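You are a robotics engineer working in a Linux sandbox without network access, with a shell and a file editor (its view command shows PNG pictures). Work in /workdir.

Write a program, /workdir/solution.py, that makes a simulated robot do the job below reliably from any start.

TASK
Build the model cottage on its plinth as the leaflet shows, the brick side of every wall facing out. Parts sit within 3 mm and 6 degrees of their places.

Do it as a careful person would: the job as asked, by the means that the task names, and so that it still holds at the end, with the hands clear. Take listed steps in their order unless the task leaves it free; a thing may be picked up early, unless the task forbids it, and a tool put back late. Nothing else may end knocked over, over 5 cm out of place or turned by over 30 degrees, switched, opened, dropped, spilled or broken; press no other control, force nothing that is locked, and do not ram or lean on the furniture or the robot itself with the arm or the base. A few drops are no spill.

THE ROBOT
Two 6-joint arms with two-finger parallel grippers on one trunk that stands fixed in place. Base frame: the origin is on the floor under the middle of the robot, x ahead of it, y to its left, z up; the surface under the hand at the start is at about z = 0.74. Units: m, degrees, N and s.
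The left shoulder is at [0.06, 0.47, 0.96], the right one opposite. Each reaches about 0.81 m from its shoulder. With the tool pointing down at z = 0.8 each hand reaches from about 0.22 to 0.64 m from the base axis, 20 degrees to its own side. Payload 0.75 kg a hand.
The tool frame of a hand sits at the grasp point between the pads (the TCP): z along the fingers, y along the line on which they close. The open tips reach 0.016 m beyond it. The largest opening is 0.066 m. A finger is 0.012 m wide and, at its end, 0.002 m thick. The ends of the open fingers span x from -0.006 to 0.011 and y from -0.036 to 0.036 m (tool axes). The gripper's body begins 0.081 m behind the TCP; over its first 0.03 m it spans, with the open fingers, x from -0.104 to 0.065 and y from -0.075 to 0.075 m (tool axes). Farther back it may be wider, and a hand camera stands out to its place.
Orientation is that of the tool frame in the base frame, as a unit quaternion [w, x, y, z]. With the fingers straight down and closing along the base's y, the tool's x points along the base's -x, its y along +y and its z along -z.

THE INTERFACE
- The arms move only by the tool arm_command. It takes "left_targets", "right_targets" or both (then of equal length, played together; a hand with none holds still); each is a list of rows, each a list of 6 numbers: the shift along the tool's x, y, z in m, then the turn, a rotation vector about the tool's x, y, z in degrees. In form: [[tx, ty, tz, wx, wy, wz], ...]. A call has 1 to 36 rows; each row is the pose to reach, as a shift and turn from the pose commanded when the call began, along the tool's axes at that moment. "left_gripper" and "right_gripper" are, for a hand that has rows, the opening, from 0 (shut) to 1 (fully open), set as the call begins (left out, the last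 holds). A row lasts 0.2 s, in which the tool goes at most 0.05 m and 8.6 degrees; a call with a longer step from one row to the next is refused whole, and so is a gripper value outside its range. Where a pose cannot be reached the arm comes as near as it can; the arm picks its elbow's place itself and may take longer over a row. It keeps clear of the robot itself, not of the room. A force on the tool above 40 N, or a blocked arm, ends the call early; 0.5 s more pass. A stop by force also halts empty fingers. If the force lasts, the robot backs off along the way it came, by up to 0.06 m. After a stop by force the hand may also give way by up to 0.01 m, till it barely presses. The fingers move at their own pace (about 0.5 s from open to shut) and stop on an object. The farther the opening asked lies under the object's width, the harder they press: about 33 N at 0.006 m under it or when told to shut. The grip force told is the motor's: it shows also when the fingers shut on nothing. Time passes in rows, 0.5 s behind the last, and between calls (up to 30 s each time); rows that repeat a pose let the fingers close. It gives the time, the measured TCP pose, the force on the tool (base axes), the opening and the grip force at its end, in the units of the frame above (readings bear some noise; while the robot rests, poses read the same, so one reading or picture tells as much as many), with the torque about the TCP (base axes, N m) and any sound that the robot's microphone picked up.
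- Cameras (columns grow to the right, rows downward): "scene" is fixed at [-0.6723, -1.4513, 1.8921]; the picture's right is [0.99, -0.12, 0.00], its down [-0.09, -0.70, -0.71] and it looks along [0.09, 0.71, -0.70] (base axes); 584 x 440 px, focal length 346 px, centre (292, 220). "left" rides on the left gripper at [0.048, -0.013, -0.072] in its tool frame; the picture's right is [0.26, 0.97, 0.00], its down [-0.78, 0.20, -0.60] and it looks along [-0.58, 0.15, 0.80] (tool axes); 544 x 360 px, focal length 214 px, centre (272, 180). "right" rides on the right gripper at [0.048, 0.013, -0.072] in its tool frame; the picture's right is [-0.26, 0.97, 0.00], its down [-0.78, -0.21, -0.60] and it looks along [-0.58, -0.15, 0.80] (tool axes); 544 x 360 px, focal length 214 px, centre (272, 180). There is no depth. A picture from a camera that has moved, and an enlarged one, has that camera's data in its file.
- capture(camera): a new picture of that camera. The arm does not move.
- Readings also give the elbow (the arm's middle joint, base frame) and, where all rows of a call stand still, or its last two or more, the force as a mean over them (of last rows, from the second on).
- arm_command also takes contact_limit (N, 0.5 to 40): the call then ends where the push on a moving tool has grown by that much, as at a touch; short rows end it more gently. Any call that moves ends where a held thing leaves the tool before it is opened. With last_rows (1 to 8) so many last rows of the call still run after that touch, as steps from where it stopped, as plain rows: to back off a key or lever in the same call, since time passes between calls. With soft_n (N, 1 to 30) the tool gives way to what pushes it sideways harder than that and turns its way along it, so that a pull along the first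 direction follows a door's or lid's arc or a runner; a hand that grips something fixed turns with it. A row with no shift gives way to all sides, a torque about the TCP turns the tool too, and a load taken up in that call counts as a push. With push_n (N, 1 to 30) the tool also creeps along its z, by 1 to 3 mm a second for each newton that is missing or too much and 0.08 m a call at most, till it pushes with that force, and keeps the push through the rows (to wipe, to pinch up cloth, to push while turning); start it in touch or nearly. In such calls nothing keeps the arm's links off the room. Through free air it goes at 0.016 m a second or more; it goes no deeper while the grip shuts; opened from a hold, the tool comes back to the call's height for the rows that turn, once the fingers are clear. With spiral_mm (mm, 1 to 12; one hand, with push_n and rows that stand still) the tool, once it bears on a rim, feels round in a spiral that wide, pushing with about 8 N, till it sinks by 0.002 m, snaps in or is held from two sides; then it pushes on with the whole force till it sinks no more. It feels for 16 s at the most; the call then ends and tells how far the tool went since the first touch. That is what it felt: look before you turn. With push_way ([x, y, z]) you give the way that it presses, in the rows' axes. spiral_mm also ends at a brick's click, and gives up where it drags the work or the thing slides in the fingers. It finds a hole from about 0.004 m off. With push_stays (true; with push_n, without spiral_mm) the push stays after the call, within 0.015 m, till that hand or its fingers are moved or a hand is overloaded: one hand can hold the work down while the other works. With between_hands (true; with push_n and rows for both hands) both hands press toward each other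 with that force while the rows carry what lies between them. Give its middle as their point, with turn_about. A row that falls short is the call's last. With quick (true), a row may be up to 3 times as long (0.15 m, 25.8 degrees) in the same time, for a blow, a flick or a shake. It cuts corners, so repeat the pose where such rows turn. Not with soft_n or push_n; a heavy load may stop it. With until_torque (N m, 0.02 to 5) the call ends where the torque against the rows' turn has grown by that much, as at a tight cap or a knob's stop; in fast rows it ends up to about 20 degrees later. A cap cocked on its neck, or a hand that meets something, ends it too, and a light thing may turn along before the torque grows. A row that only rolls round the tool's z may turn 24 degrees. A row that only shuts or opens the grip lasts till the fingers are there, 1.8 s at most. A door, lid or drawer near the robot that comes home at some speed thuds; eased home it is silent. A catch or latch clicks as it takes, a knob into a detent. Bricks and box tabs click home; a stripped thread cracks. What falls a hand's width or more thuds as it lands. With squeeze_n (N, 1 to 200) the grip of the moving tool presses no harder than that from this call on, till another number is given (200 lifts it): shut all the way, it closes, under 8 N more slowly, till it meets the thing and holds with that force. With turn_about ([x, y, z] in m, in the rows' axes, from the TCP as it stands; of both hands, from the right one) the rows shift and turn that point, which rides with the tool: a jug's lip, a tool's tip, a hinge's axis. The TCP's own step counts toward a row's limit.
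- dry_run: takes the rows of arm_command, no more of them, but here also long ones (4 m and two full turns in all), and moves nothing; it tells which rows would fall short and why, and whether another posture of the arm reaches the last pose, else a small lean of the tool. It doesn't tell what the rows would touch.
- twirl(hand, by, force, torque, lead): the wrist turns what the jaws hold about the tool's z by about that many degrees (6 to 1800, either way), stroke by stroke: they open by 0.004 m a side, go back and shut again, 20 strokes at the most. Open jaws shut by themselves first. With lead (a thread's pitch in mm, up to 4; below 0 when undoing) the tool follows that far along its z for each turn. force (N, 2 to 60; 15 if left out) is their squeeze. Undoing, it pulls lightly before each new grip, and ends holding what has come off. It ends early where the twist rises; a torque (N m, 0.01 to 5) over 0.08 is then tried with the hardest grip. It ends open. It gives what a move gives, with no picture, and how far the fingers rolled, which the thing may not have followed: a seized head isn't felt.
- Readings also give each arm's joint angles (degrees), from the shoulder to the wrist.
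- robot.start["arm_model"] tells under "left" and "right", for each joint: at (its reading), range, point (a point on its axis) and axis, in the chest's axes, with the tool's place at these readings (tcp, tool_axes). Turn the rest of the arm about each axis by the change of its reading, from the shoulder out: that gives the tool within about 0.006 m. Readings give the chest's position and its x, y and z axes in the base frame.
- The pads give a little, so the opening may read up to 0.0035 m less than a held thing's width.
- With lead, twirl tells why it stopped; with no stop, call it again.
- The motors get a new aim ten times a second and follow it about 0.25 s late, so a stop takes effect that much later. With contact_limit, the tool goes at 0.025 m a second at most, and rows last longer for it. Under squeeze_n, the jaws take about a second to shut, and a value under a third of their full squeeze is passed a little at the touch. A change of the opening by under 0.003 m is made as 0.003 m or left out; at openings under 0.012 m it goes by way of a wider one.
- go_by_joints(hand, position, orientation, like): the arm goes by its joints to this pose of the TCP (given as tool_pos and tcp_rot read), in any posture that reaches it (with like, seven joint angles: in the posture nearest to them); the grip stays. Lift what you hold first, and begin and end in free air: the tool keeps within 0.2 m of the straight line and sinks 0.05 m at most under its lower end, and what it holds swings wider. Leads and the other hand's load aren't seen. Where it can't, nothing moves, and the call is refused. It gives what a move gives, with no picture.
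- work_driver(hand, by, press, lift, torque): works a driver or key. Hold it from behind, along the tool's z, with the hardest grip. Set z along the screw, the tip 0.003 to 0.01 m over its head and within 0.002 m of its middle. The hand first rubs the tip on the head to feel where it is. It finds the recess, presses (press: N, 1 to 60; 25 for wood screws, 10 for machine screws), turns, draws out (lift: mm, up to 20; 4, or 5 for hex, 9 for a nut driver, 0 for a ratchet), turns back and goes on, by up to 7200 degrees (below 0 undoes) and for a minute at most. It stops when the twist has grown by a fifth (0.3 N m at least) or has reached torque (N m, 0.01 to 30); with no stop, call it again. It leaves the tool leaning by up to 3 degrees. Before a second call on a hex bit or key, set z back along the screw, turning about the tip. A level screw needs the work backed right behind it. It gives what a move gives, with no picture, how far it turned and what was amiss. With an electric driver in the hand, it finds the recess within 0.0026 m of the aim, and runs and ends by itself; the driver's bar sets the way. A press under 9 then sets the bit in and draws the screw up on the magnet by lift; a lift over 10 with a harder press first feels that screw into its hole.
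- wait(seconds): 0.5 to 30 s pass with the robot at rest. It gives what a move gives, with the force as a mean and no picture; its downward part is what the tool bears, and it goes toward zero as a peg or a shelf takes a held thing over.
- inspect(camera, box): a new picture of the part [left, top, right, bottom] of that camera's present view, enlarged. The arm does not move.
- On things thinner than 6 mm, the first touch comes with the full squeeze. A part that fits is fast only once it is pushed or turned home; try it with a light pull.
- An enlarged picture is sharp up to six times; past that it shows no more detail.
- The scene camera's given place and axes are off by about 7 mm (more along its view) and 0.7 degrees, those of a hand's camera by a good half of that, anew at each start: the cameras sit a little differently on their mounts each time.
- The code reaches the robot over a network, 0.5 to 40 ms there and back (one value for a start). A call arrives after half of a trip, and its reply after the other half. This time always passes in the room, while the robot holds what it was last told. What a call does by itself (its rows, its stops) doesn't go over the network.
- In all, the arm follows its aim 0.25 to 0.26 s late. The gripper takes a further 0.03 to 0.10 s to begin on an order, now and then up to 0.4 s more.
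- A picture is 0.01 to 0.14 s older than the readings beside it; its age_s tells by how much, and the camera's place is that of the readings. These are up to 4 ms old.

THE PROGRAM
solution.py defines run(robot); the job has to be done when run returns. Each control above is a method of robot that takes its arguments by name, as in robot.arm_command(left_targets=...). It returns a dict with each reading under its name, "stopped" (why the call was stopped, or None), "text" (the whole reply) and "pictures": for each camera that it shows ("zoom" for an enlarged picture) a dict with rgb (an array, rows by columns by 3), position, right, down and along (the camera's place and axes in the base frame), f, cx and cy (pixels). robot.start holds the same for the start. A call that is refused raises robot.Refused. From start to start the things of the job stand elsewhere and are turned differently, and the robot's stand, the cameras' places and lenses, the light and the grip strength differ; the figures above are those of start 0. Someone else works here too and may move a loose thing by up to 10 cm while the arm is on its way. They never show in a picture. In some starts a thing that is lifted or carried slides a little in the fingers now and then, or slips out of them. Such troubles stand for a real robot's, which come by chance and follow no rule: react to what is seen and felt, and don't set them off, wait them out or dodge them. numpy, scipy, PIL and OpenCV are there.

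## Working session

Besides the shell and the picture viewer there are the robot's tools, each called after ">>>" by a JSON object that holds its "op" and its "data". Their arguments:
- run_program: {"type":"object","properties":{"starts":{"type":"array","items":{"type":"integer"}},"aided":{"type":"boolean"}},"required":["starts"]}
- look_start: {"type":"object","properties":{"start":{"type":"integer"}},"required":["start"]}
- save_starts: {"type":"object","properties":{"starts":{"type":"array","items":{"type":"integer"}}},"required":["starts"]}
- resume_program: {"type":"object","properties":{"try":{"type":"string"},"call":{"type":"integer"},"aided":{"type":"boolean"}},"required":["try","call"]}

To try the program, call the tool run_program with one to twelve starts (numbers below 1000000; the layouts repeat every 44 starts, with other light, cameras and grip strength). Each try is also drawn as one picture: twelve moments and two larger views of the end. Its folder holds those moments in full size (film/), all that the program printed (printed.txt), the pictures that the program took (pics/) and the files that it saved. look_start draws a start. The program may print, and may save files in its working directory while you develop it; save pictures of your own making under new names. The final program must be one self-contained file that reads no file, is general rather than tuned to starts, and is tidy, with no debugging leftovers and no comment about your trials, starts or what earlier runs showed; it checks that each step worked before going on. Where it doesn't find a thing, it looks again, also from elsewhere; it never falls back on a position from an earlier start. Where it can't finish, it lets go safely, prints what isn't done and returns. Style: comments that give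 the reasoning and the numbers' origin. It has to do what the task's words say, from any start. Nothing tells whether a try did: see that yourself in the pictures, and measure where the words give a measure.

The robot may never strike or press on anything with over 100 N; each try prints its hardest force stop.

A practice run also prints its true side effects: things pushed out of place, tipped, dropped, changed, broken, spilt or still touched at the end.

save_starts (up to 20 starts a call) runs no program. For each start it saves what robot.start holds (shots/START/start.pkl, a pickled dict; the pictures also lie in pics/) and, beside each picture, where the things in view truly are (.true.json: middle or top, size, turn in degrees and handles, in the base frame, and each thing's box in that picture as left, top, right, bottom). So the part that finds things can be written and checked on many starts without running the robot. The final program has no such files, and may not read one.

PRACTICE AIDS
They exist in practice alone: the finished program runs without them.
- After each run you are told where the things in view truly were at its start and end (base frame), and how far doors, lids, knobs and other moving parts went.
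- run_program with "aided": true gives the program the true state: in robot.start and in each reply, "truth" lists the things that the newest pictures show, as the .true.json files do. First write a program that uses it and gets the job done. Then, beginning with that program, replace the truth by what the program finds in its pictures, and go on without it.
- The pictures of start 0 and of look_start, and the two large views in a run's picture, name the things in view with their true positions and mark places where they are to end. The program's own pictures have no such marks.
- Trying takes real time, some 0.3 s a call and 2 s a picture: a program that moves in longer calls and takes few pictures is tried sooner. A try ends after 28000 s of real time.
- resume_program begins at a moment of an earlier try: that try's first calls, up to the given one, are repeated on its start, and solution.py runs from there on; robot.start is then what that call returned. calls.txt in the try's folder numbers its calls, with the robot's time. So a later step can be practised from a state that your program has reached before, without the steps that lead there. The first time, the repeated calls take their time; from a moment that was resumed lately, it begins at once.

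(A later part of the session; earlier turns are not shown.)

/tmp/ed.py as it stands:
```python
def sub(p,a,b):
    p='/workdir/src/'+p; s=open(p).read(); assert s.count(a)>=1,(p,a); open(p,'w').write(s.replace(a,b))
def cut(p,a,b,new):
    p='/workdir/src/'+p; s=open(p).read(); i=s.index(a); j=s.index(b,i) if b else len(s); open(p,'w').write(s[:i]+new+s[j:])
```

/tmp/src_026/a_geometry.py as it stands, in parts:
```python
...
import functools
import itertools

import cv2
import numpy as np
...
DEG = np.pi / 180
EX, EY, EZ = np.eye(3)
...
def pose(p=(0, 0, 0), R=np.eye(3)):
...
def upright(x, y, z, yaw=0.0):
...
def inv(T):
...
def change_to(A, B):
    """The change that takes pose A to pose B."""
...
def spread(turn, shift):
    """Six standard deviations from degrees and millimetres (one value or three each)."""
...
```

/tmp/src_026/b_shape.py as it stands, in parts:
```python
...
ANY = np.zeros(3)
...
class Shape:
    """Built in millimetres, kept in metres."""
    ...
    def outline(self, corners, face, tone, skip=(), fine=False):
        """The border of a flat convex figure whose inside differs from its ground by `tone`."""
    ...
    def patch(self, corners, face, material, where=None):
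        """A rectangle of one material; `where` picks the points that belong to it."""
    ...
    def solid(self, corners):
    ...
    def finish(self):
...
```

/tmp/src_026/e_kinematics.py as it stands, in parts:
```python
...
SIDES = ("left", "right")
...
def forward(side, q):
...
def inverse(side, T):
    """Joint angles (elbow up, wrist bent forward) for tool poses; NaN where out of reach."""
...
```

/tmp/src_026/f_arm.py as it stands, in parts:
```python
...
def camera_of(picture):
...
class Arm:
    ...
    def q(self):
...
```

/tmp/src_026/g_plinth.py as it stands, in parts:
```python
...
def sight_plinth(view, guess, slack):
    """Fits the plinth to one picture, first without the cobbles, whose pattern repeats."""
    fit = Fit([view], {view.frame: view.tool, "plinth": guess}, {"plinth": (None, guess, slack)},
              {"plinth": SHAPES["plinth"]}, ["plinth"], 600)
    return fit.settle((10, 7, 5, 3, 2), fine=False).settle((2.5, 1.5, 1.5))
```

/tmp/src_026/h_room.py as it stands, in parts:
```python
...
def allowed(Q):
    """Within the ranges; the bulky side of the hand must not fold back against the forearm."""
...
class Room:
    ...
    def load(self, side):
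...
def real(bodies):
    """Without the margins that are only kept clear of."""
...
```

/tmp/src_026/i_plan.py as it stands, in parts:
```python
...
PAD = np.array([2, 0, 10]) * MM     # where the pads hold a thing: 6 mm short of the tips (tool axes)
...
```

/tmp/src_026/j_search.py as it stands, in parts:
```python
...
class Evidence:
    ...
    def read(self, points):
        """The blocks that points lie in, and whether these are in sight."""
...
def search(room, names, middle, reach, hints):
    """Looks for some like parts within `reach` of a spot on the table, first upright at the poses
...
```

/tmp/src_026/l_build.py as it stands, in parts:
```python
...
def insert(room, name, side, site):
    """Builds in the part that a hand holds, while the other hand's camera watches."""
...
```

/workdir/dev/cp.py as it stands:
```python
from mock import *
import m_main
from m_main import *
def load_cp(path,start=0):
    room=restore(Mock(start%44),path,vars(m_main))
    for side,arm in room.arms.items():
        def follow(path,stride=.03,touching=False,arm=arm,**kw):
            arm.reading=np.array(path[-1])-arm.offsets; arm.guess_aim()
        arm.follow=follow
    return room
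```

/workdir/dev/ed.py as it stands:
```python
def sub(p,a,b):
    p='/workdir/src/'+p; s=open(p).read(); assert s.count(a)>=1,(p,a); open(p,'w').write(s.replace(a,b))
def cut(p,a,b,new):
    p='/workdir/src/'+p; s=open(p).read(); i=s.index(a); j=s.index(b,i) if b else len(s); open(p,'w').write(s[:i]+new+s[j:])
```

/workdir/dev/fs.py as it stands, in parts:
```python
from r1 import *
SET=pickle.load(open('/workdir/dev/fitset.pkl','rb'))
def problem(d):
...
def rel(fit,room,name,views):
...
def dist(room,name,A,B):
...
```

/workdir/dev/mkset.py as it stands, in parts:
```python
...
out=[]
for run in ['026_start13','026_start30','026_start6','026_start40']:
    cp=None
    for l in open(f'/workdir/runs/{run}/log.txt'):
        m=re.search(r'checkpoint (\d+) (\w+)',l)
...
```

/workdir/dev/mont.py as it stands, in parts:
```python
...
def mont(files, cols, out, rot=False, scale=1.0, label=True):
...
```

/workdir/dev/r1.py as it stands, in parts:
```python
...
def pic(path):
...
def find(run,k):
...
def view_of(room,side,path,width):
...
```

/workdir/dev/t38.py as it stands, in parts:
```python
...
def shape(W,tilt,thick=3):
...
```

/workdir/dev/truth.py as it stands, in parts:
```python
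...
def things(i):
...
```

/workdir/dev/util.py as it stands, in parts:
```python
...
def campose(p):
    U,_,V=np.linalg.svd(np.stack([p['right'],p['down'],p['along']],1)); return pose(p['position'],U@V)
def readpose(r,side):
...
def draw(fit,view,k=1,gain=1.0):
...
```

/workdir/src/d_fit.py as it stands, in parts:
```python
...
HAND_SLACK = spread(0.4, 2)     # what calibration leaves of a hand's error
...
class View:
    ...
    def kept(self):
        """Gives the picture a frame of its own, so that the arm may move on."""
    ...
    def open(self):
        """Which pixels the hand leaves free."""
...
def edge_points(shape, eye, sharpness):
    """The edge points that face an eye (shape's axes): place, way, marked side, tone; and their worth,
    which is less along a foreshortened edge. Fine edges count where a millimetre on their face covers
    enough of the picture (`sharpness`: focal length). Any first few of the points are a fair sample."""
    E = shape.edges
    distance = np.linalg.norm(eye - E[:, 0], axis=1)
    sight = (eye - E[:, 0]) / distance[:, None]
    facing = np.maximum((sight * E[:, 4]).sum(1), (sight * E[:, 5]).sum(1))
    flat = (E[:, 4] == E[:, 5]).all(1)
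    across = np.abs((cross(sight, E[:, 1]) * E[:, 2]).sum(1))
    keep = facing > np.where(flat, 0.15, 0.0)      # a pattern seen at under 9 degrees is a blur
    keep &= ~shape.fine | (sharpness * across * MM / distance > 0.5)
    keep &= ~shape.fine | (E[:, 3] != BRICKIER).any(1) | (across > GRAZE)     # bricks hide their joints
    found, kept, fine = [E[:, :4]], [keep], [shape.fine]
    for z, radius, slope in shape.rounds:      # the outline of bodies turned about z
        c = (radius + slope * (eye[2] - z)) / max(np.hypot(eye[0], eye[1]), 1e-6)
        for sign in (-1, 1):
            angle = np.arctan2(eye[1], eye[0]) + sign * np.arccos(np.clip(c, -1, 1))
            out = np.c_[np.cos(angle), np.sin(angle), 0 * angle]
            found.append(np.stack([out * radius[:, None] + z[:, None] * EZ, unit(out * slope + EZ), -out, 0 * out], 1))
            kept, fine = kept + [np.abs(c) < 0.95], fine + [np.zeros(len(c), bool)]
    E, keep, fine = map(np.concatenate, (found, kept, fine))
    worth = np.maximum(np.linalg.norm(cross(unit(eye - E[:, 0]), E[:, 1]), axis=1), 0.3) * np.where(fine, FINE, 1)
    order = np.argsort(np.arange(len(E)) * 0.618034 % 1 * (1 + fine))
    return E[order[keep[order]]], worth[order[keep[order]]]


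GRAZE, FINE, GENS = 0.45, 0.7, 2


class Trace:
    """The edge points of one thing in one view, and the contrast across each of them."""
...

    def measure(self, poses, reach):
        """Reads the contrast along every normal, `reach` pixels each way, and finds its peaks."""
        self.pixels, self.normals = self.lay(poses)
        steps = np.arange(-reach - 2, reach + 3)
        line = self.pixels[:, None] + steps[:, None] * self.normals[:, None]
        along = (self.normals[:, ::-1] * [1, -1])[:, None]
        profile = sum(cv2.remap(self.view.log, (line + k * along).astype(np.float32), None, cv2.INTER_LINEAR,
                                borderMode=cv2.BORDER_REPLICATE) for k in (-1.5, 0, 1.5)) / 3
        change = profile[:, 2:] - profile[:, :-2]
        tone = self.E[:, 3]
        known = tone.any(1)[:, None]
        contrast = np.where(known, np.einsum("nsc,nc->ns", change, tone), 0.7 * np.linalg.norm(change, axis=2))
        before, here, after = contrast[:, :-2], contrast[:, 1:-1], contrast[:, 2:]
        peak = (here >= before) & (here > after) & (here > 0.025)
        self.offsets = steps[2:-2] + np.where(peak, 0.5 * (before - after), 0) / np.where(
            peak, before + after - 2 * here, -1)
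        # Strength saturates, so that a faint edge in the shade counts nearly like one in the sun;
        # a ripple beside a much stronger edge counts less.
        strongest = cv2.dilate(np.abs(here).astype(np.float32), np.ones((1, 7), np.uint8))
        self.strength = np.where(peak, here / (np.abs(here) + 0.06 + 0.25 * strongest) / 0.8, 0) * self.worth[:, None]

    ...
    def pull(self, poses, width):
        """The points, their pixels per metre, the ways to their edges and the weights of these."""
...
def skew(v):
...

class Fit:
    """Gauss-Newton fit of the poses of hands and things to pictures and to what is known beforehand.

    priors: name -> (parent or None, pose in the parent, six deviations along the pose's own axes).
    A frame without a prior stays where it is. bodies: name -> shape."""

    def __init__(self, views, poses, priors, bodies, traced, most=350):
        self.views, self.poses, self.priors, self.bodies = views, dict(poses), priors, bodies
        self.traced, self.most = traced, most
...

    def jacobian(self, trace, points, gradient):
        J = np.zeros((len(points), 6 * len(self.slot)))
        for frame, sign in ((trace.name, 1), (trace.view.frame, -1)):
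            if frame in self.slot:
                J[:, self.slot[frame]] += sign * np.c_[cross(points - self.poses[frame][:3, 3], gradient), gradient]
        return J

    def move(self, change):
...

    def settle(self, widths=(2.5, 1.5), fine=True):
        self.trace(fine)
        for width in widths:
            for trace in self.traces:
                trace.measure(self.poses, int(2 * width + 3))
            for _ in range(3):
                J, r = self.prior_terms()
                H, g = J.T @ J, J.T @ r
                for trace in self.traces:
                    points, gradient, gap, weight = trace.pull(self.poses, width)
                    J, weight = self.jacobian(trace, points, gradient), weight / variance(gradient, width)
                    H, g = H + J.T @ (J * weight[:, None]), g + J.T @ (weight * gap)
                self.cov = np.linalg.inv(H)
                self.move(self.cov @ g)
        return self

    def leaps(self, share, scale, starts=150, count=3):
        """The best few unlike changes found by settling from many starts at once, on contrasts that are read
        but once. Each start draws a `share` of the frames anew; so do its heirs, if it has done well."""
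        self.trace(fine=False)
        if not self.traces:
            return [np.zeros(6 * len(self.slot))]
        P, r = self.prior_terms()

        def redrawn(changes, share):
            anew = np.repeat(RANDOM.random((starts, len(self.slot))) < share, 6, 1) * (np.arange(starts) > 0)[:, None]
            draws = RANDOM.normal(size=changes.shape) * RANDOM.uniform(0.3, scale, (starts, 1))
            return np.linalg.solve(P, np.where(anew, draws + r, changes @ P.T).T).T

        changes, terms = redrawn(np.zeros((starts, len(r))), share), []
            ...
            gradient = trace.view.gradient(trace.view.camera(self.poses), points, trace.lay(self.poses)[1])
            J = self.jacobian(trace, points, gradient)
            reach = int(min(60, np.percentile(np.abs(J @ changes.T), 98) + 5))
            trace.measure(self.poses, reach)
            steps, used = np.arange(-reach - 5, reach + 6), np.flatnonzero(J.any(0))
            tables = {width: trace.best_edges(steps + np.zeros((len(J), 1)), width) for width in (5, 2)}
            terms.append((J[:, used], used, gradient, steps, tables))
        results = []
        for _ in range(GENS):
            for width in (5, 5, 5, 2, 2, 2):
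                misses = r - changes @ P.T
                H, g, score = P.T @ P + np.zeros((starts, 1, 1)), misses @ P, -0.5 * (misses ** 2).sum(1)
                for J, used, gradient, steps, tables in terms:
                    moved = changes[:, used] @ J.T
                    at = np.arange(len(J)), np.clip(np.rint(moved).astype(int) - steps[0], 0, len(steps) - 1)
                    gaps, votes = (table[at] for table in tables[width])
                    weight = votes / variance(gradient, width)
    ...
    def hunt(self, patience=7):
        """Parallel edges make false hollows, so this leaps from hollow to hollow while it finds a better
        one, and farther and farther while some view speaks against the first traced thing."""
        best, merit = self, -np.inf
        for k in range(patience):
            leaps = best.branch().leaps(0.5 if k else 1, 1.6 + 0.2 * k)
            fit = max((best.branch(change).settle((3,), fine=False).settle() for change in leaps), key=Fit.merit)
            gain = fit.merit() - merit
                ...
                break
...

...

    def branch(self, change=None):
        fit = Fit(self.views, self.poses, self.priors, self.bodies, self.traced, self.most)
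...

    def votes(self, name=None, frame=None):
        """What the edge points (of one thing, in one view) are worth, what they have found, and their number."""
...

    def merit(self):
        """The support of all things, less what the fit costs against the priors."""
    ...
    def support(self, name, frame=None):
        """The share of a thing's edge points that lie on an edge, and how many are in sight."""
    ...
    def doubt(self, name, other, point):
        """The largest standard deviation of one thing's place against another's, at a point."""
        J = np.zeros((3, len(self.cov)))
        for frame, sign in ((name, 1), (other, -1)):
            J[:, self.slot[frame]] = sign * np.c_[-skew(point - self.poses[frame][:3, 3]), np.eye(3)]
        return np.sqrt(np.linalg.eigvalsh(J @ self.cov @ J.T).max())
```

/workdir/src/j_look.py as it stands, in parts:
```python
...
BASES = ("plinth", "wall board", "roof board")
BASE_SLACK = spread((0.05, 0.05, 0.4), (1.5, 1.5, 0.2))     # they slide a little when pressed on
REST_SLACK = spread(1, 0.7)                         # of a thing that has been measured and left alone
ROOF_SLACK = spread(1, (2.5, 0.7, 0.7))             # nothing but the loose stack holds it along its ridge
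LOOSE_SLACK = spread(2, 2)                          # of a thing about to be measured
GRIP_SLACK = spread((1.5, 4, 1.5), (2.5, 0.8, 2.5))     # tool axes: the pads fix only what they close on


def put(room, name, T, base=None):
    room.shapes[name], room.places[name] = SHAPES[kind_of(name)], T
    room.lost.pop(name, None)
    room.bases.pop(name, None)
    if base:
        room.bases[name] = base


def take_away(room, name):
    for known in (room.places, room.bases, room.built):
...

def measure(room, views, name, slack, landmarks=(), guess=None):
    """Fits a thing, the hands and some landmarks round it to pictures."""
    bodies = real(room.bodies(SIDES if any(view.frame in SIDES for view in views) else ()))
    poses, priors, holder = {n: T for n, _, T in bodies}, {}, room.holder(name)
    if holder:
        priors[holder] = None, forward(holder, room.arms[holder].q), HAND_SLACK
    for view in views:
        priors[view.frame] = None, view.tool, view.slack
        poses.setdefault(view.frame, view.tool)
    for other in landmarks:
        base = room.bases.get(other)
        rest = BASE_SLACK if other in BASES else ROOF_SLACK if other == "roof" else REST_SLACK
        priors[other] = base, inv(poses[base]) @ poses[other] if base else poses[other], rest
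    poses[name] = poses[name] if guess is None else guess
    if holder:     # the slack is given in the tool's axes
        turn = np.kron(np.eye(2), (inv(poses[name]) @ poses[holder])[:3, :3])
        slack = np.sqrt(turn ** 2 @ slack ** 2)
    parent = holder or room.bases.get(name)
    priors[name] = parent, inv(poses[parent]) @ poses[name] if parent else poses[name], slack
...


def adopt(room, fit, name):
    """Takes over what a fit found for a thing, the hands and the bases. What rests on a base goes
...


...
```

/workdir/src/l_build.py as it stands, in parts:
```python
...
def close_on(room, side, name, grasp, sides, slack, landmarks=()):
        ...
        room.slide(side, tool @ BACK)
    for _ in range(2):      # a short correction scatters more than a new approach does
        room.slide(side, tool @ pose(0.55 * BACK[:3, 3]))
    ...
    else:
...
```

```bash
cd /workdir; cat > /tmp/e.py <<'E'
import sys; sys.path.insert(0,'/workdir/dev')
from ed import *
cut('d_fit.py','class Fit:','    def jacobian(','''class Prior(typing.NamedTuple):
    """What is known beforehand: a frame's `pivot` (a pose in it) has about the pose `mean` in the
    `parent` frame, or in the base frame; `slack` gives six deviations along the pivot's axes."""
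    mean: np.ndarray
    slack: np.ndarray
    parent: object = None
    pivot: np.ndarray = np.eye(4)


class Fit:
    """Gauss-Newton fit of the poses of hands and things to pictures and to priors (name -> Prior).
    A frame without a prior stays where it is. bodies: name -> shape."""

    def __init__(self, views, poses, priors, bodies, traced, most=250):
        self.views, self.poses, self.priors, self.bodies = views, dict(poses), priors, bodies
        self.traced, self.most = traced, most
        self.slot = {name: slice(6 * i, 6 * i + 6) for i, name in enumerate(priors)}
        self.traces, self.cov = [], None

    def branch(self):
        twin = copy.copy(self)
        twin.poses, twin.traces = dict(self.poses), [copy.copy(trace) for trace in self.traces]
        return twin

    def trace(self, fine):
        traces = (Trace(v, n, self.bodies, self.poses, self.most, fine) for v in self.views for n in self.traced)
        self.traces = [t for t in traces if len(t.E) >= 4]
        return self

    def lever(self, name, point):
        """The change at a point that rides on a frame, for a change of all the poses."""
        J = np.zeros((6, 6 * len(self.slot)))
        if name in self.slot:
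            J[:, self.slot[name]] = np.eye(6)
            J[3:, self.slot[name]][:, :3] = -skew(point - self.poses[name][:3, 3])
        return J

    def prior_terms(self):
        """The priors as equations J change = r, in standard deviations."""
        is_at = np.array([self.poses[name] @ prior.pivot for name, prior in self.priors.items()])
        due = np.array([self.poses.get(prior.parent, np.eye(4)) @ prior.mean for prior in self.priors.values()])
        J = np.array([self.lever(name, T[:3, 3]) - self.lever(prior.parent, T[:3, 3])
                      for (name, prior), T in zip(self.priors.items(), is_at)])
        W = np.zeros((len(J), 6, 6))
        W[:, :3, :3] = W[:, 3:, 3:] = np.swapaxes(due[:, :3, :3], 1, 2)
        W /= np.array([prior.slack for prior in self.priors.values()])[:, :, None]
        return np.concatenate(W @ J), (W @ change_to(is_at, due)[:, :, None]).ravel()

''')
sub('d_fit.py','''    def settle(self, widths=(2.5, 1.5), fine=True):
        self.trace(fine)
''','''    def settle(self, *widths):
''')
sub('d_fit.py','''        self.trace(fine=False)
        if not self.traces:
            return [''','''        if not self.traces:
            return [''')
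cut('d_fit.py','            leaps = best.branch()','            gain =','''            start = best.branch().trace(fine=False)
            fit = max((start.branch().move(change).settle(3).trace(fine=True).settle(2.5, 1.5)
                       for change in start.leaps(0.5 if k else 1, 1.6 + 0.2 * k)), key=Fit.merit)
''')
cut('d_fit.py','    def branch(self, change=None)','    def votes(','')
cut('d_fit.py','        J = np.zeros((3, len(self.cov)))','        return np.sqrt(np.linalg.eig','        J = (self.lever(name, point) - self.lever(other, point))[3:]\n')
sub('a_geometry.py','import itertools\n','import itertools\nimport typing\n')
sub('g_plinth.py','{"plinth": (None, guess, slack)}','{"plinth": Prior(guess, slack)}')
sub('g_plinth.py','fit.settle((10, 7, 5, 3, 2), fine=False).settle((2.5, 1.5, 1.5))','fit.trace(fine=False).settle(10, 7, 5, 3, 2).trace(fine=True).settle(2.5, 1.5, 1.5)')
cut('j_look.py','def measure(','def adopt(','''def measure(room, views, name, slack, landmarks=(), guess=None):
    """Fits a thing, the hands and some landmarks round it to pictures. A held thing's slack is about the pads."""
    bodies = real(room.bodies(SIDES if any(view.frame in SIDES for view in views) else ()))
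    poses, priors, holder = {n: T for n, _, T in bodies}, {}, room.holder(name)
    poses[name] = poses[name] if guess is None else guess
    for other in [*landmarks, name]:
        base = room.bases.get(other)
        priors[other] = Prior(inv(poses.get(base, np.eye(4))) @ poses[other], slack if other == name else rest_slack(room, other), base)
    if holder:
        priors[holder] = Prior(forward(holder, room.arms[holder].q), HAND_SLACK)
        priors[name] = Prior(pose(PAD), slack, holder, inv(poses[name]) @ poses[holder] @ pose(PAD))
    for view in views:
        priors[view.frame] = Prior(view.tool, view.slack)
        poses.setdefault(view.frame, view.tool)
    return Fit(views, poses, priors, {n: shape for n, shape, _ in bodies}, [name, *landmarks]).hunt()


''')
cut('j_look.py','BASE_SLACK =','def put(','''BASE_SLACK = spread((0.05, 0.05, 0.4), (1.5, 1.5, 0.2))     # they slide a little when pressed on
LOOSE_SLACK = spread(2, 2)                                  # of a thing about to be measured
GRIP_SLACK = spread((1.2, 2.5, 1.5), (2.5, 0.8, 2.5))       # tool axes: the pads fix only what they close on


def rest_slack(room, name):
    """How far a thing that has been measured and left alone may be from where it is taken to be.
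    Built parts stand flat in their holes, but nothing holds the roof along its ridge."""
    if name in BASES:
        return BASE_SLACK
    if name == "roof":
        return spread(1, (2.5, 0.7, 0.7))
    return spread((0.4, 0.4, 1.5), (0.6, 0.6, 0.3)) if name in room.built else spread(1, 0.7)


''')
E
python /tmp/e.py; cd dev; export OMP_NUM_THREADS=1; (python fs.py new 0 > /tmp/n0.txt & python fs.py new 1 > /tmp/n1.txt; wait); cat /tmp/n0.txt /tmp/n1.txt | sort -n | cut -c1-150 | grep -E "<<<|time"
```

```text
time per fit 0.7217210756416668
time per fit 1.3075122723916666
8 start13 55 pier 2 2 [6.2 1.3 0.  3.2 0.1 4.7] [0.55 0.62 0.69 0.62 0.69 0.57] 195 <<<
17 start13 75 doorway wall 1 [0.  4.  0.  0.  0.  4.2] [0.76 0.66 0.76 0.76 0.76 0.66] 66 <<<
35 start30 27 pier 2 1 [2.  2.  2.1 0.  0.  2. ] [0.67 0.67 0.67 0.71 0.72 0.67] 193 <<<
38 start30 31 pier 3 2 [0.  0.  2.5 2.5 0.5 2.4] [0.65 0.64 0.64 0.64 0.64 0.64] 244 <<<
39 start30 33 first gable 1 [2.1 0.  0.  2.2 0.  0.1] [0.7  0.71 0.71 0.7  0.71 0.71] 85 <<<
43 start30 39 doorway wall 1 [3.4 2.  0.  1.  1.6 1.9] [0.68 0.67 0.65 0.63 0.63 0.66] 71 <<<
58 start6 55 first gable 1 [2.7 0.  0.  2.7 0.  0.1] [0.61 0.63 0.63 0.61 0.63 0.63] 79 <<<
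63 start6 81 doorway wall 1 [ 1.7 10.3  0.   3.1  9.1  1.7] [0.68 0.58 0.71 0.61 0.58 0.68] 101 <<<
65 start6 84 weathered wall 1 [0.2 3.2 0.  0.2 0.  0.1] [0.61 0.62 0.61 0.61 0.61 0.6 ] 68 <<<
```

```bash
cd /workdir/dev; cat > fs3.py <<'E'
from fs import *
import d_fit
for i in map(int,sys.argv[1:]):
    room,views,name,slack,marks=problem(SET[i])
    fits=[measure(room,views,name,slack,marks) for _ in range(8)]
    fits.sort(key=lambda f:-f.merit()); R=[rel(f,room,name,views) for f in fits]
    ds=[dist(room,name,R[0],r) for r in R]
    h=Fit.hunt; Fit.hunt=lambda s:s; f0=measure(room,views,name,slack,marks); Fit.hunt=h
    f0.trace(False)
    for t in f0.traces: t.measure(f0.poses,60)
    for f,d in zip(fits,ds):
        g=f.branch().trace(False)
        for t in g.traces: t.measure(g.poses,6)
        print(i,round(f.merit(),3),round(d,1),'prior',round((f.prior_terms()[1]**2).sum()/2,1),'lin',[round(t.pull(f.poses,2)[3].sum()) for t in f0.traces],'exact',[(round(t.pull(f.poses,2)[3].sum()),round(t.worth.sum())) for t in g.traces])
    ims=[draw(fits[0],v,gain=1.3) for v in (views*2)[:2]]+[draw(fits[-1],v,gain=1.3) for v in (views*2)[:2]]
mont(ims,2,'/tmp/a.jpg')
E
OMP_NUM_THREADS=1 python fs3.py 8 17 63
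```

```text
8 0.734 0.0 prior 8.5 lin [32, 61, 60, 42, 39] exact [(36, 54), (47, 59), (59, 79), (44, 53), (40, 52)]
8 0.734 0.0 prior 8.5 lin [32, 61, 60, 42, 39] exact [(35, 54), (47, 59), (59, 79), (44, 53), (40, 52)]
8 0.733 0.3 prior 8.7 lin [32, 61, 60, 42, 39] exact [(35, 54), (47, 59), (59, 80), (44, 53), (40, 52)]
8 0.732 1.1 prior 7.0 lin [29, 60, 61, 41, 39] exact [(34, 53), (57, 73), (61, 81), (43, 53), (40, 52)]
8 0.711 2.5 prior 4.8 lin [20, 60, 62, 40, 40] exact [(23, 56), (47, 62), (63, 83), (42, 54), (41, 52)]
8 0.706 3.7 prior 4.3 lin [26, 60, 60, 40, 40] exact [(29, 58), (48, 66), (64, 87), (43, 55), (41, 51)]
8 0.706 1.3 prior 5.7 lin [23, 60, 61, 41, 39] exact [(24, 54), (46, 61), (60, 80), (43, 53), (40, 52)]
8 0.699 4.9 prior 4.3 lin [25, 61, 57, 41, 40] exact [(29, 59), (51, 67), (57, 85), (43, 54), (40, 52)]
17 0.576 0.0 prior 5.3 lin [36, 35, 56] exact [(36, 46), (36, 50), (58, 99)]
17 0.576 0.0 prior 5.3 lin [36, 35, 56] exact [(36, 46), (36, 50), (58, 99)]
17 0.575 0.3 prior 5.3 lin [36, 35, 56] exact [(36, 46), (36, 50), (58, 99)]
17 0.575 0.3 prior 5.3 lin [36, 35, 56] exact [(35, 46), (36, 50), (58, 99)]
17 0.574 0.0 prior 5.3 lin [36, 35, 56] exact [(36, 46), (36, 50), (58, 99)]
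17 0.573 0.3 prior 5.3 lin [36, 35, 56] exact [(36, 46), (36, 50), (58, 99)]
17 0.566 4.4 prior 2.6 lin [32, 35, 56] exact [(30, 46), (36, 50), (60, 102)]
17 0.565 4.0 prior 2.5 lin [32, 35, 56] exact [(32, 46), (36, 50), (60, 102)]
63 0.547 0.0 prior 3.4 lin [36, 49, 67] exact [(41, 62), (51, 83), (69, 122)]
63 0.547 8.5 prior 1.5 lin [37, 49, 68] exact [(37, 60), (51, 83), (68, 120)]
63 0.546 8.5 prior 1.5 lin [37, 49, 68] exact [(37, 60), (51, 83), (68, 120)]
63 0.545 7.3 prior 1.3 lin [37, 49, 67] exact [(37, 60), (51, 83), (68, 119)]
63 0.545 0.1 prior 3.4 lin [36, 49, 67] exact [(41, 62), (51, 83), (69, 122)]
63 0.545 1.2 prior 2.9 lin [36, 49, 67] exact [(40, 62), (51, 83), (69, 122)]
63 0.545 8.2 prior 1.3 lin [37, 49, 67] exact [(36, 60), (51, 83), (68, 119)]
63 0.545 7.1 prior 1.3 lin [37, 49, 67] exact [(37, 60), (51, 83), (68, 119)]
```

View /tmp/a.jpg

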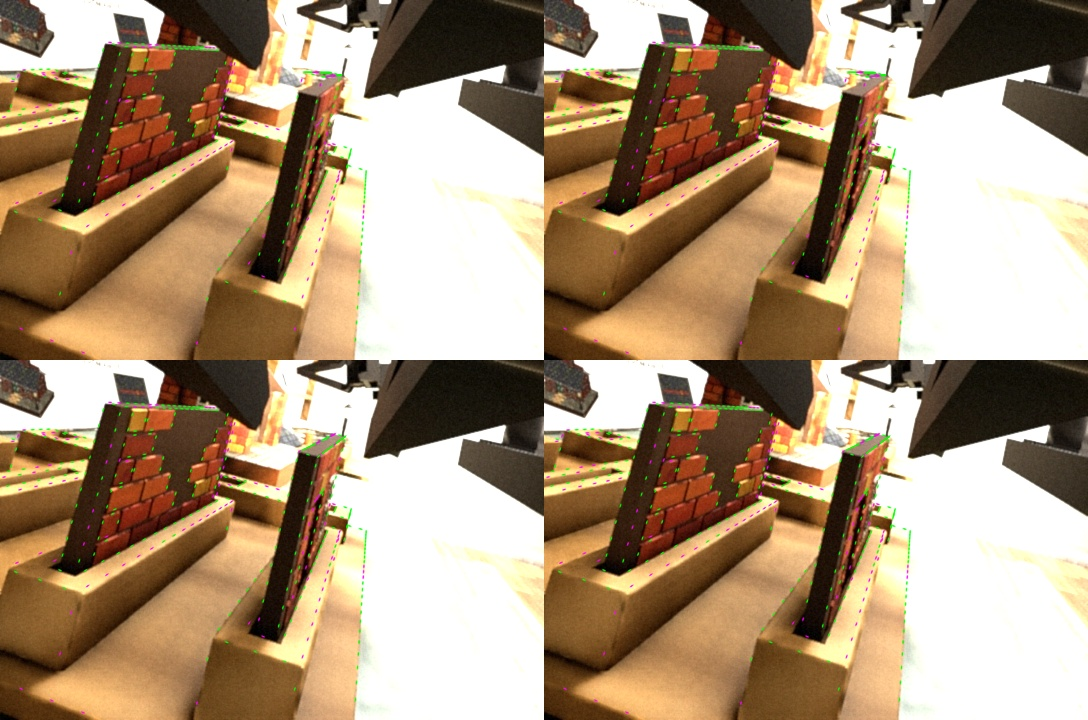

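```bash
cd /workdir; cat > /tmp/e.py <<'E'
import sys; sys.path.insert(0,'/workdir/dev')
from ed import *
sub('d_fit.py','GRAZE, FINE, GENS = 0.45, 0.7, 2\n\n\n','')
sub('d_fit.py','(across > GRAZE)     # bricks hide their joints','(across > 0.45)     # aslant, bricks hide their joints')
sub('d_fit.py','np.where(fine, FINE, 1)','np.where(fine, 0.7, 1)')
sub('d_fit.py','range(GENS)','range(2)')
E
python /tmp/e.py; cd dev; python - <<'E'
import pickle
s=pickle.load(open('/workdir/shots/0/start.pkl','rb'))
for side in ('left','right'):
    print([ (j['at'],j['range']) for j in s['arm_model'][side]['joints']] if 'joints' in s['arm_model'][side] else s['arm_model'][side])
E
cat world.py t22.py; cat truth.py | head -40
```

```text
{'at': [52.99, 22.54, 0.0, 74.17, -0.03, 84.06, 52.9], 'range': [[-175.0, 175.0], [-104.0, 70.0], [0.0, 0.0], [2.0, 178.0], [-175.0, 175.0], [-105.0, 126.0], [-175.0, 175.0]], 'point': [[0.06, 0.47, -0.048], [0.06, 0.47, 0.0], [0.06, 0.47, 0.0], [0.1623, 0.3343, 0.2543], [0.2819, 0.1757, 0.2309], [0.3417, 0.0963, 0.2193], [0.3409, 0.0975, 0.1145]], 'axis': [[0.0, 0.0, -1.0], [0.7985, 0.602, 0.0], [0.0, 0.0, 0.0], [0.7985, 0.602, 0.0], [-0.5978, 0.7931, 0.1167], [0.7986, 0.6019, 0.0005], [0.0076, -0.0109, 0.9999]], 'slides': [False, False, False, False, False, False, False], 'tcp': [0.3402, 0.0985, 0.0195], 'tool_axes': [[-1.0, 0.0008, 0.0068], [0.0009, 0.9999, 0.0109], [-0.0068, 0.0109, -0.9999]]}
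{'at': [50.83, 10.8, 0.0, 80.02, 0.0, 89.82, 50.69], 'range': [[-175.0, 175.0], [-104.0, 70.0], [0.0, 0.0], [2.0, 178.0], [-175.0, 175.0], [-105.0, 126.0], [-175.0, 175.0]], 'point': [[0.06, -0.47, -0.0481], [0.06, -0.47, 0.0], [0.06, -0.47, 0.0], [0.1324, -0.3811, 0.2835], [0.2588, -0.226, 0.2807], [0.3219, -0.1485, 0.2792], [0.3212, -0.1494, 0.1745]], 'axis': [[0.0, 0.0, 1.0], [-0.7753, 0.6316, 0.0], [0.0, 0.0, 0.0], [-0.7753, 0.6316, 0.0], [0.6316, 0.7752, -0.0143], [-0.7753, 0.6316, 0.0], [-0.007, -0.0086, -0.9999]], 'slides': [False, False, False, False, False, False, False], 'tcp': [0.3206, -0.1502, 0.0795], 'tool_axes': [[-1.0, -0.0017, 0.0062], [-0.0017, 1.0, -0.0086], [-0.0062, -0.0086, -0.9999]]}
"""true poses of the things from the saved starts (development only)"""
from util import *
from h_room import *
import truth
NAMES={'cottage plinth':'plinth','doorway wall':'doorway wall','weathered wall':'weathered wall','model door':'door','chimney stack':'stack','model lamp post':'lamp post','slate roof':'roof','chimney pot':'pot','wall parts board':'wall board','roof parts board':'roof board','corner pier':'pier','gable wall':'gable'}
def true_pose(kind,t):
    R=rot(EZ*t['yaw']*DEG); sh=SHAPES[kind]
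    if t['tilt']>3: R=R@rot(EY*t['tilt']*DEG)
    return pose(np.array(t['centre'])-R@sh.middle,R)
def true_places(i):
    P={};S={}
    for n,ts in truth.things(i%44).items():
        if n not in NAMES: continue
        k=NAMES[n]
        for j,t in enumerate(sorted(ts,key=lambda t:t['centre'][0])):
            name=k if k not in('pier','gable') else f'pier {j+1}' if k=='pier' else ('first gable','second gable')[j]
            P[name]=true_pose(k,t); S[name]=SHAPES[k]
    for n,xy,z in (('pot',(.099,-.013),.008),('lamp post',(-.021,-.085),.026)):
        if n not in P: P[n]=P['roof board']@pose([*xy,z]); S[n]=SHAPES[n]
    m=(P['wall board'][:3,3]+P['roof board'][:3,3])/2
    P['outskirts']=pose(m); S['outskirts']=OUTSKIRTS
    return P,S
def wire(o,bodies,gain=.7,col=(0,255,0)):
    V=View(o,'c',np.eye(4),np.eye(4),None); im=(255*(o['rgb'][:,:,::-1]/255.)**gain).astype(np.uint8).copy()
    for n,sh,T in bodies:
        for s in sh.solids:
            on=np.abs(s.corners@s.planes[:,:3].T+s.planes[:,3])<1e-6; px,d=V.project(o['cam'],apply(T,s.corners))
            for a,b in zip(*np.nonzero(np.triu(on@on.T.astype(int)>=2,1))):
                if min(d[a],d[b])>.02: cv2.line(im,tuple((px[a]*16).astype(int)),tuple((px[b]*16).astype(int)),col,1,cv2.LINE_AA,4)
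    return cv2.rotate(im,cv2.ROTATE_180)
from mock import *
from i_plan import *
t=time.time(); print({k:len(p.grasps[0]) for k,p in PARTS.items()},time.time()-t)
for i in map(int,sys.argv[1:]):
    room=mock_room(i); line=f'{i:2d} '; t0=time.time()
    for names,sites in STEPS:
        names=[n for n in names if n in room.places]; sites=list(sites)[:len(names)]
        while names:
            T=room.places['plinth']@sites[0]
            try: n,series=plan(room,names,sites)
            except Trouble:
                n=names[0]; G=PARTS[kind_of(n)].grasps[0]
                line+=f"{n[:4]}:FAIL({pick_costs(room,n).min():.0f},{min(place_costs(room,n,T,s,G)[0].min() for s in SIDES):.0f}) "
            else:
                side,g=series[-1]; c,turn,sh=(x[0] for x in place_costs(room,n,T,side,g[None])); T=T@turn; tilt=np.arccos(-(T@g)[2,2].clip(-1,1))/DEG
                line+=f"{n[:2]}:{''.join(s[0] for s,_ in series).upper()}{tilt:.0f}{'^%d'%(sh*1e3) if sh else ''}{'/%.0f'%c if c>2.5 else ''} "
            room.places[n]=T; names.remove(n); sites.pop(0)
    print(line,f'{time.time()-t0:.0f}s',flush=True)
import json,glob,numpy as np
def things(i):
    out={}
    for f in sorted(glob.glob(f'/workdir/shots/{i}/pics/*.true.json')):
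        for t in json.load(open(f))['things']: out[(t['name'],tuple(t['centre']))]=t
    d={}
    for t in out.values(): d.setdefault(t['name'],[]).append(t)
    return d
if __name__=='__main__':
    np.set_printoptions(precision=3,suppress=True,linewidth=170)
    A={}
    for i in range(44):
        d=things(i); w=d.get('wall parts board')
        if not w: print(i,'no wall board'); continue
        for n,ts in d.items():
            for t in ts: A.setdefault(n,[]).append(np.r_[np.array(t['centre'])-[*w[0]['centre'][:2],0],t['size'],t['yaw'],t['tilt']])
    for n,a in A.items(): a=np.array(a); print(n,len(a),'\n   ',a.min(0),'\n   ',a.max(0))
    print([ (i,len(things(i).get('corner pier',[]))) for i in range(44) if len(things(i).get('corner pier',[]))<4])
    print(np.array([things(i)['wall parts board'][0]['centre'][:2] for i in range(44) if 'wall parts board' in things(i)]).T)
```

```bash
cd /workdir/dev; python - <<'E'
import truth, numpy as np
np.set_printoptions(precision=3,suppress=True,linewidth=170)
A={}
for i in range(44):
    d=truth.things(i); w=d.get('wall parts board'); r=d.get('roof parts board')
    if not w or not r: continue
    m=(np.array(w[0]['centre'])+r[0]['centre'])/2*[1,1,0]
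    for n,ts in d.items():
        for t in ts: A.setdefault(n,[]).append(np.r_[np.array(t['centre'])-m,t['size'],t['yaw'],t['tilt']])
for n,a in A.items():
    a=np.array(a); print(n,len(a),'\n   ',a.min(0),'\n   ',a.max(0))
E
grep -h "leaflet" ../runs/026_*/log.txt | cut -c1-250
```

```text
cottage plinth 44 
    [  -0.031   -0.025    0.753    0.21     0.172    0.026 -100.       0.   ] 
    [  0.048   0.019   0.753   0.21    0.172   0.026 -76.      0.   ]
corner pier 176 
    [  -0.181    0.064    0.752    0.024    0.024    0.087 -177.       0.   ] 
    [  0.229   0.298   0.794   0.024   0.024   0.087 179.     94.   ]
doorway wall 44 
    [ -0.131   0.308   0.786   0.117   0.006   0.072 -93.      0.   ] 
    [ -0.101   0.329   0.786   0.117   0.006   0.072 -87.      0.   ]
weathered wall 44 
    [ -0.066   0.311   0.786   0.117   0.006   0.072 -93.      0.   ] 
    [ -0.037   0.325   0.786   0.117   0.006   0.072 -87.      0.   ]
gable wall 88 
    [  0.01    0.311   0.81    0.109   0.006   0.121 -93.      0.   ] 
    [  0.113   0.325   0.81    0.109   0.006   0.121 -87.      0.   ]
model door 44 
    [ -0.096  -0.195   0.79    0.032   0.005   0.068 -97.      0.   ] 
    [ -0.068  -0.179   0.79    0.032   0.005   0.068 -85.      0.   ]
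chimney stack 44 
    [ -0.102  -0.364   0.839   0.022   0.022   0.178 -97.      0.   ] 
    [ -0.068  -0.346   0.839   0.022   0.022   0.178 -85.      0.   ]
model lamp post 43 
    [ -0.095  -0.259   0.799   0.017   0.017   0.097 -97.      0.   ] 
    [ -0.07   -0.242   0.799   0.017   0.017   0.097 -85.      0.   ]
slate roof 44 
    [  0.05   -0.261   0.784   0.172   0.136   0.072 -97.      0.   ] 
    [  0.076  -0.244   0.784   0.172   0.136   0.072 -85.      0.   ]
chimney pot 37 
    [ -0.03   -0.376   0.76    0.018   0.018   0.024 -97.      0.   ] 
    [  0.007  -0.366   0.76    0.018   0.018   0.024 -85.      0.   ]
wall parts board 44 
    [ -0.016   0.266   0.755   0.25    0.29    0.03  -93.      0.   ] 
    [  0.011   0.277   0.755   0.25    0.29    0.03  -87.      0.   ]
roof parts board 44 
    [ -0.011  -0.277   0.753   0.25    0.29    0.026 -97.      0.   ] 
    [  0.016  -0.266   0.753   0.25    0.29    0.026 -85.      0.   ]
folded t-shirt 1 
    [  0.015  -0.574   0.771   0.215   0.244   0.021 -89.      0.   ] 
    [  0.015  -0.574   0.771   0.215   0.244   0.021 -89.      0.   ]
[ 191   29]   fit1 leaflet [('1', 0.58, 84), ('1', 0.39, 129), ('1', 0.39, 126)] {'plinth': 0.66, 'wall bo': 0.64, 'roof bo': 0.78} moved [-0.12 -0.2  -0.14  3.47  1.8  -2.54]
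[ 192   29]   fit2 leaflet [('1', 0.65, 86), ('1', 0.59, 130), ('1', 0.57, 130)] {'plinth': 0.68, 'wall bo': 0.6, 'roof bo': 0.77} moved [ -0.01  -3.95  -0.22   5.59   9.38 -12.78]
[ 187   29]   fit1 leaflet [('1', 0.45, 77), ('1', 0.39, 135), ('1', 0.46, 133)] {'plinth': 0.7, 'wall bo': 0.69, 'roof bo': 0.78} moved [-0.6  -0.25  0.41  1.35  3.31  0.93]
[ 188   30]   fit2 leaflet [('1', 0.68, 83), ('1', 0.39, 134), ('1', 0.62, 136)] {'plinth': 0.7, 'wall bo': 0.58, 'roof bo': 0.75} moved [-1.07 -2.43  0.32  3.34  2.58 -7.98]
[ 211   32]   fit1 leaflet [('1', 0.33, 116), ('1', 0.36, 147), ('1', 0.52, 93)] {'plinth': 0.72, 'wall bo': 0.72, 'roof bo': 0.82} moved [-0.21  0.87 -0.71 14.73 11.98 -1.36]
[ 212   33]   fit2 leaflet [('1', 0.33, 107), ('1', 0.46, 138), ('1', 0.68, 98)] {'plinth': 0.7, 'wall bo': 0.73, 'roof bo': 0.78} moved [ -0.16   2.14  -0.42  10.79 -52.22   1.14]
[ 214   37]   fit1 leaflet [('1', 0.36, 134), ('1', 0.43, 121), ('1', 0.46, 105)] {'plinth': 0.71, 'wall bo': 0.65, 'roof bo': 0.85} moved [-0.34  0.58 -1.73 10.24 -8.68 -3.01]
[ 215   38]   fit2 leaflet [('1', 0.44, 128), ('1', 0.58, 108), ('1', 0.59, 103)] {'plinth': 0.7, 'wall bo': 0.66, 'roof bo': 0.85} moved [-0.2  -4.68 -1.9  -9.06 -2.31 -6.95]
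```

```bash
cd /workdir; python dev/mont.py 1 /tmp/a.jpg runs/026_start13/fits/001.jpg runs/026_start13/fits/002.jpg runs/026_start30/fits/001.jpg runs/026_start40/fits/001.jpg
```

```text
(no output)
```

View /tmp/a.jpg

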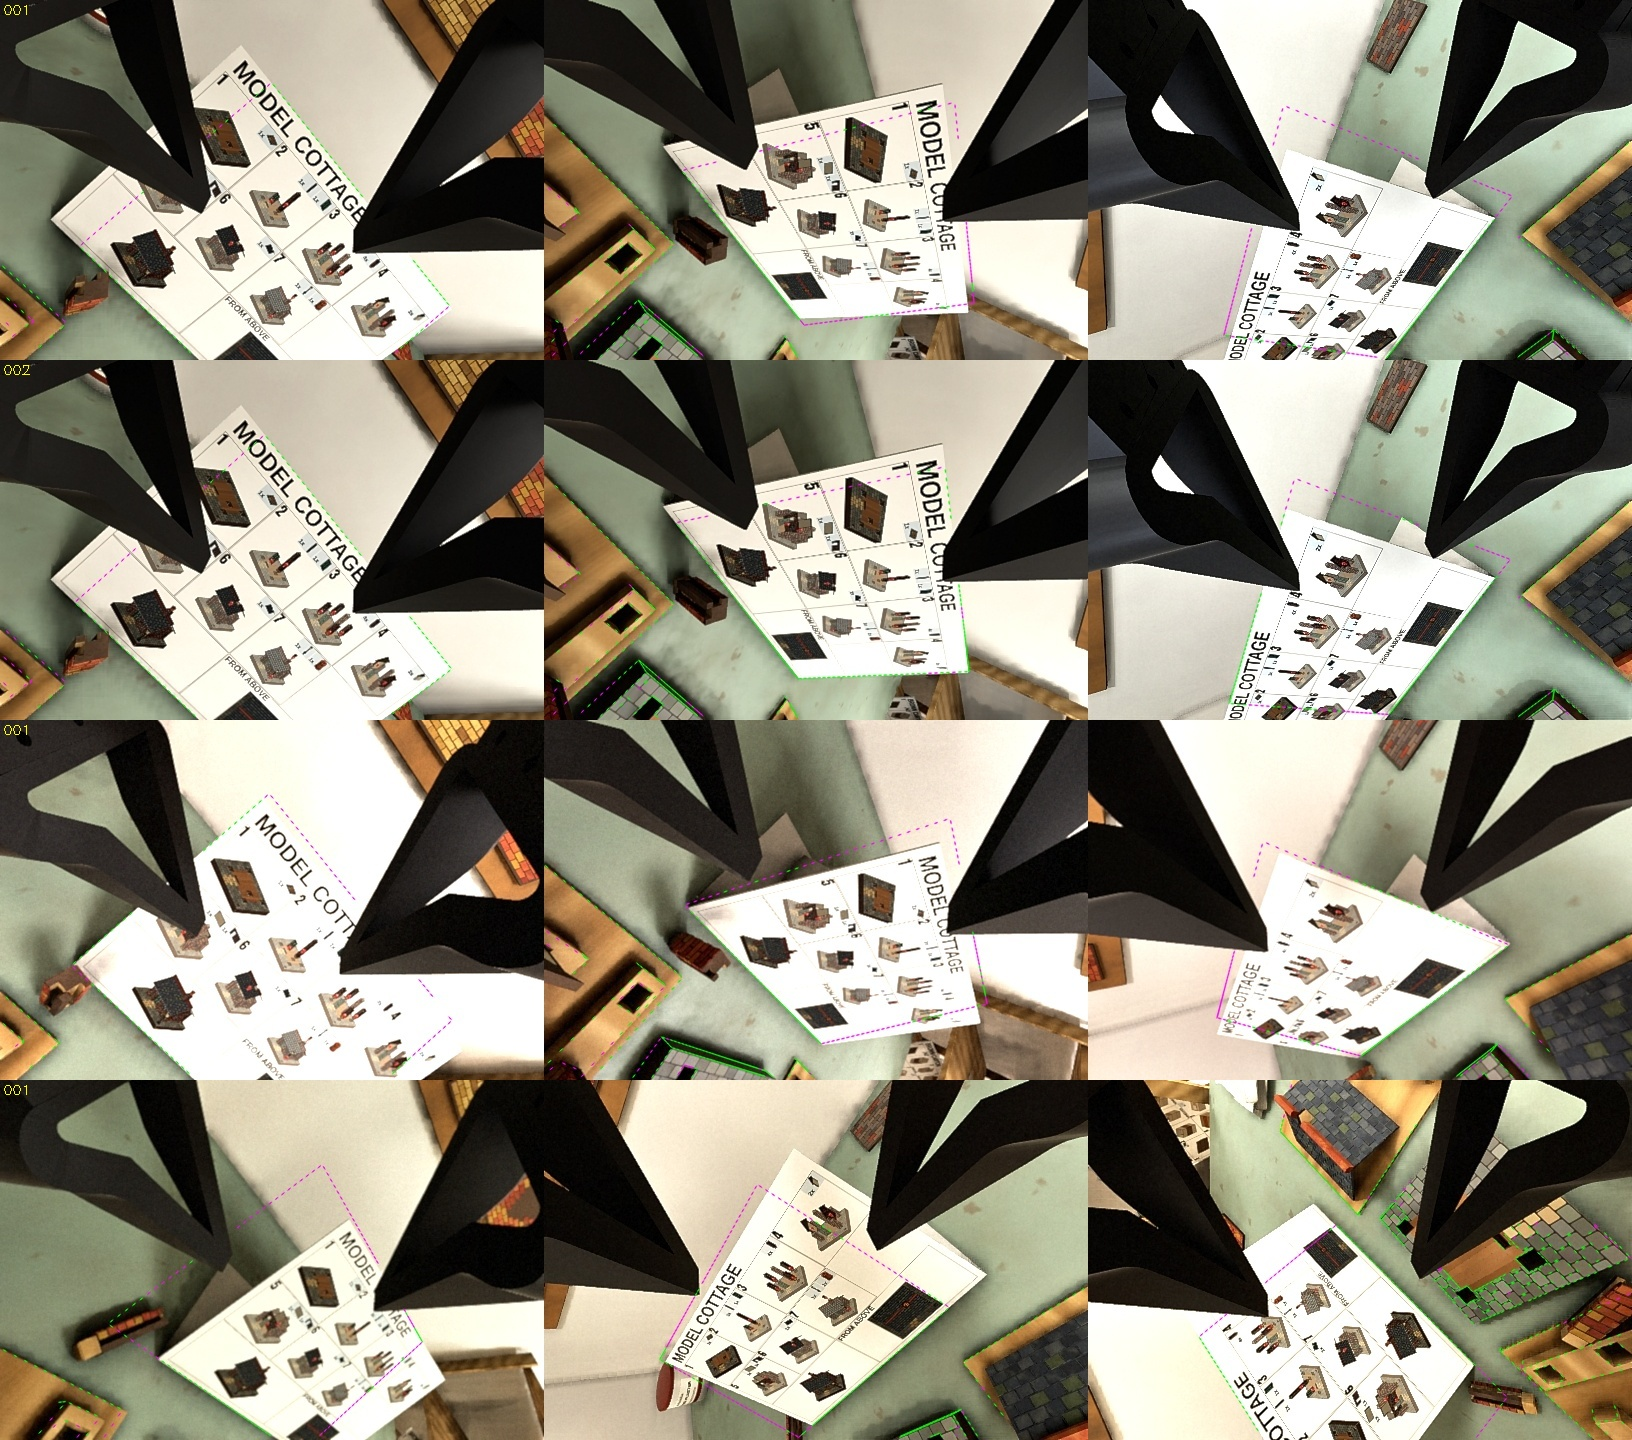

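```bash
cd /workdir/dev; cat > lf.py <<'E'
from r1 import *
import re,c_kit
def leaf(width,lean,length):
    s=Shape(10); h,d=length*np.cos(lean*DEG),length*np.sin(lean*DEG)
    card=np.array([(-width/2,0,0),(width/2,0,0),(width/2,d,h),(-width/2,d,h)])
    s.outline(card,(0,-h,d),ANY); s.solid(np.r_[card,card+[0,3,0]]); s.patch(card/100,EZ,'table'); return s.finish()
ims=[]
for run in ['026_start13','026_start30','026_start6','026_start40']:
    cp=re.search(r'checkpoint (\d+) before door',open(f'/workdir/runs/{run}/log.txt').read())[1]
    room=load_cp(f'/workdir/runs/{run}/cp/{cp}.pkl',int(run.split('start')[1]))
    views=[]
    for f in find(run,1):
        c=pic(f)['position']; best=None
        for side in SIDES:
            T=camera_of(pic(f))@inv(room.arms[side].told_mount); q=inverse(side,T)
            if allowed(q) and (best is None or abs(q[3])<best[0]): best=abs(q[3]),side
        # the side is told by the fingers' mask: choose by support of the bases
        cand=[]
        for side in SIDES:
            if np.isfinite(inverse(side,camera_of(pic(f))@inv(room.arms[side].told_mount))).all():
                v=view_of(room,side,f,66).kept(); fit=measure(room,[v],'plinth',BASE_SLACK,BASES[1:]); cand.append((fit.merit(),side,v,fit))
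        m,side,v,fit=max(cand,key=lambda c:c[0]); views.append(v)
    o=room.places['outskirts']; res=[]
    for lean in (28,31,34,37):
      for y in (-.06,-.03,0,.03,.06):
        room.shapes['leaflet']=leaf(420,lean,315); room.places['leaflet']=o@upright(.2,y,0,-90*DEG)
        fit=measure(room,views,'leaflet',spread((2,0.3,3),(15,10,3)),BASES); res.append((fit.support('leaflet')[0],lean,fit))
    s,lean,fit=max(res,key=lambda r:r[0])
    for length in (297,305,310,315,320,325):
      for width in (410,420,430):
        room.shapes['leaflet']=leaf(width,lean,length); room.places['leaflet']=fit.poses['leaflet']
        f=measure(room,views,'leaflet',spread((1,0.3,1),(4,4,2)),BASES); res.append((f.support('leaflet')[0],(lean,length,width),f))
    for s,k,f in sorted(res,key=lambda r:-r[0])[:3]: print(run,round(s,2),k,change_to(o@upright(0,0,0,-90*DEG),f.poses['leaflet'])/spread(1,1),flush=True)
    f=max(res,key=lambda r:r[0])[2]; ims+=[draw(f,v) for v in views]
mont(ims,3,'/tmp/a.jpg')
E
OMP_NUM_THREADS=1 python lf.py
```

```text
026_start13 0.83 (28, 310, 430) [  0.24   1.54   0.05 200.04  40.38  -5.18]
026_start13 0.81 (28, 305, 420) [  0.28   1.24  -0.02 198.95  43.    -1.24]
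026_start13 0.79 (28, 305, 430) [  0.14   1.8   -0.06 199.52  40.92  -2.46]
026_start30 0.83 (31, 305, 430) [  0.13  -0.89   0.44 197.2   -1.53   3.63]
026_start30 0.83 (31, 297, 420) [  0.06  -0.93   0.41 196.32   0.07   6.9 ]
026_start30 0.81 (31, 305, 420) [  0.02  -1.57   0.35 197.64  -0.42   1.17]
026_start6 0.73 (34, 297, 420) [ -0.07  -4.12  -1.78 198.71   0.78   7.28]
026_start6 0.71 (34, 310, 430) [ -0.16  -3.91  -1.82 204.93   0.41   0.07]
026_start6 0.7 (34, 297, 410) [ -0.04  -3.87  -1.63 199.39  -5.34   6.21]
026_start40 0.81 (28, 297, 420) [ -0.24   1.57  -0.44 204.48 -54.93   6.99]
026_start40 0.8 (28, 310, 430) [  0.28   2.17  -0.41 208.46 -56.13   0.58]
026_start40 0.79 (28, 297, 410) [  0.1    1.23  -0.18 203.94 -59.51   7.46]
```

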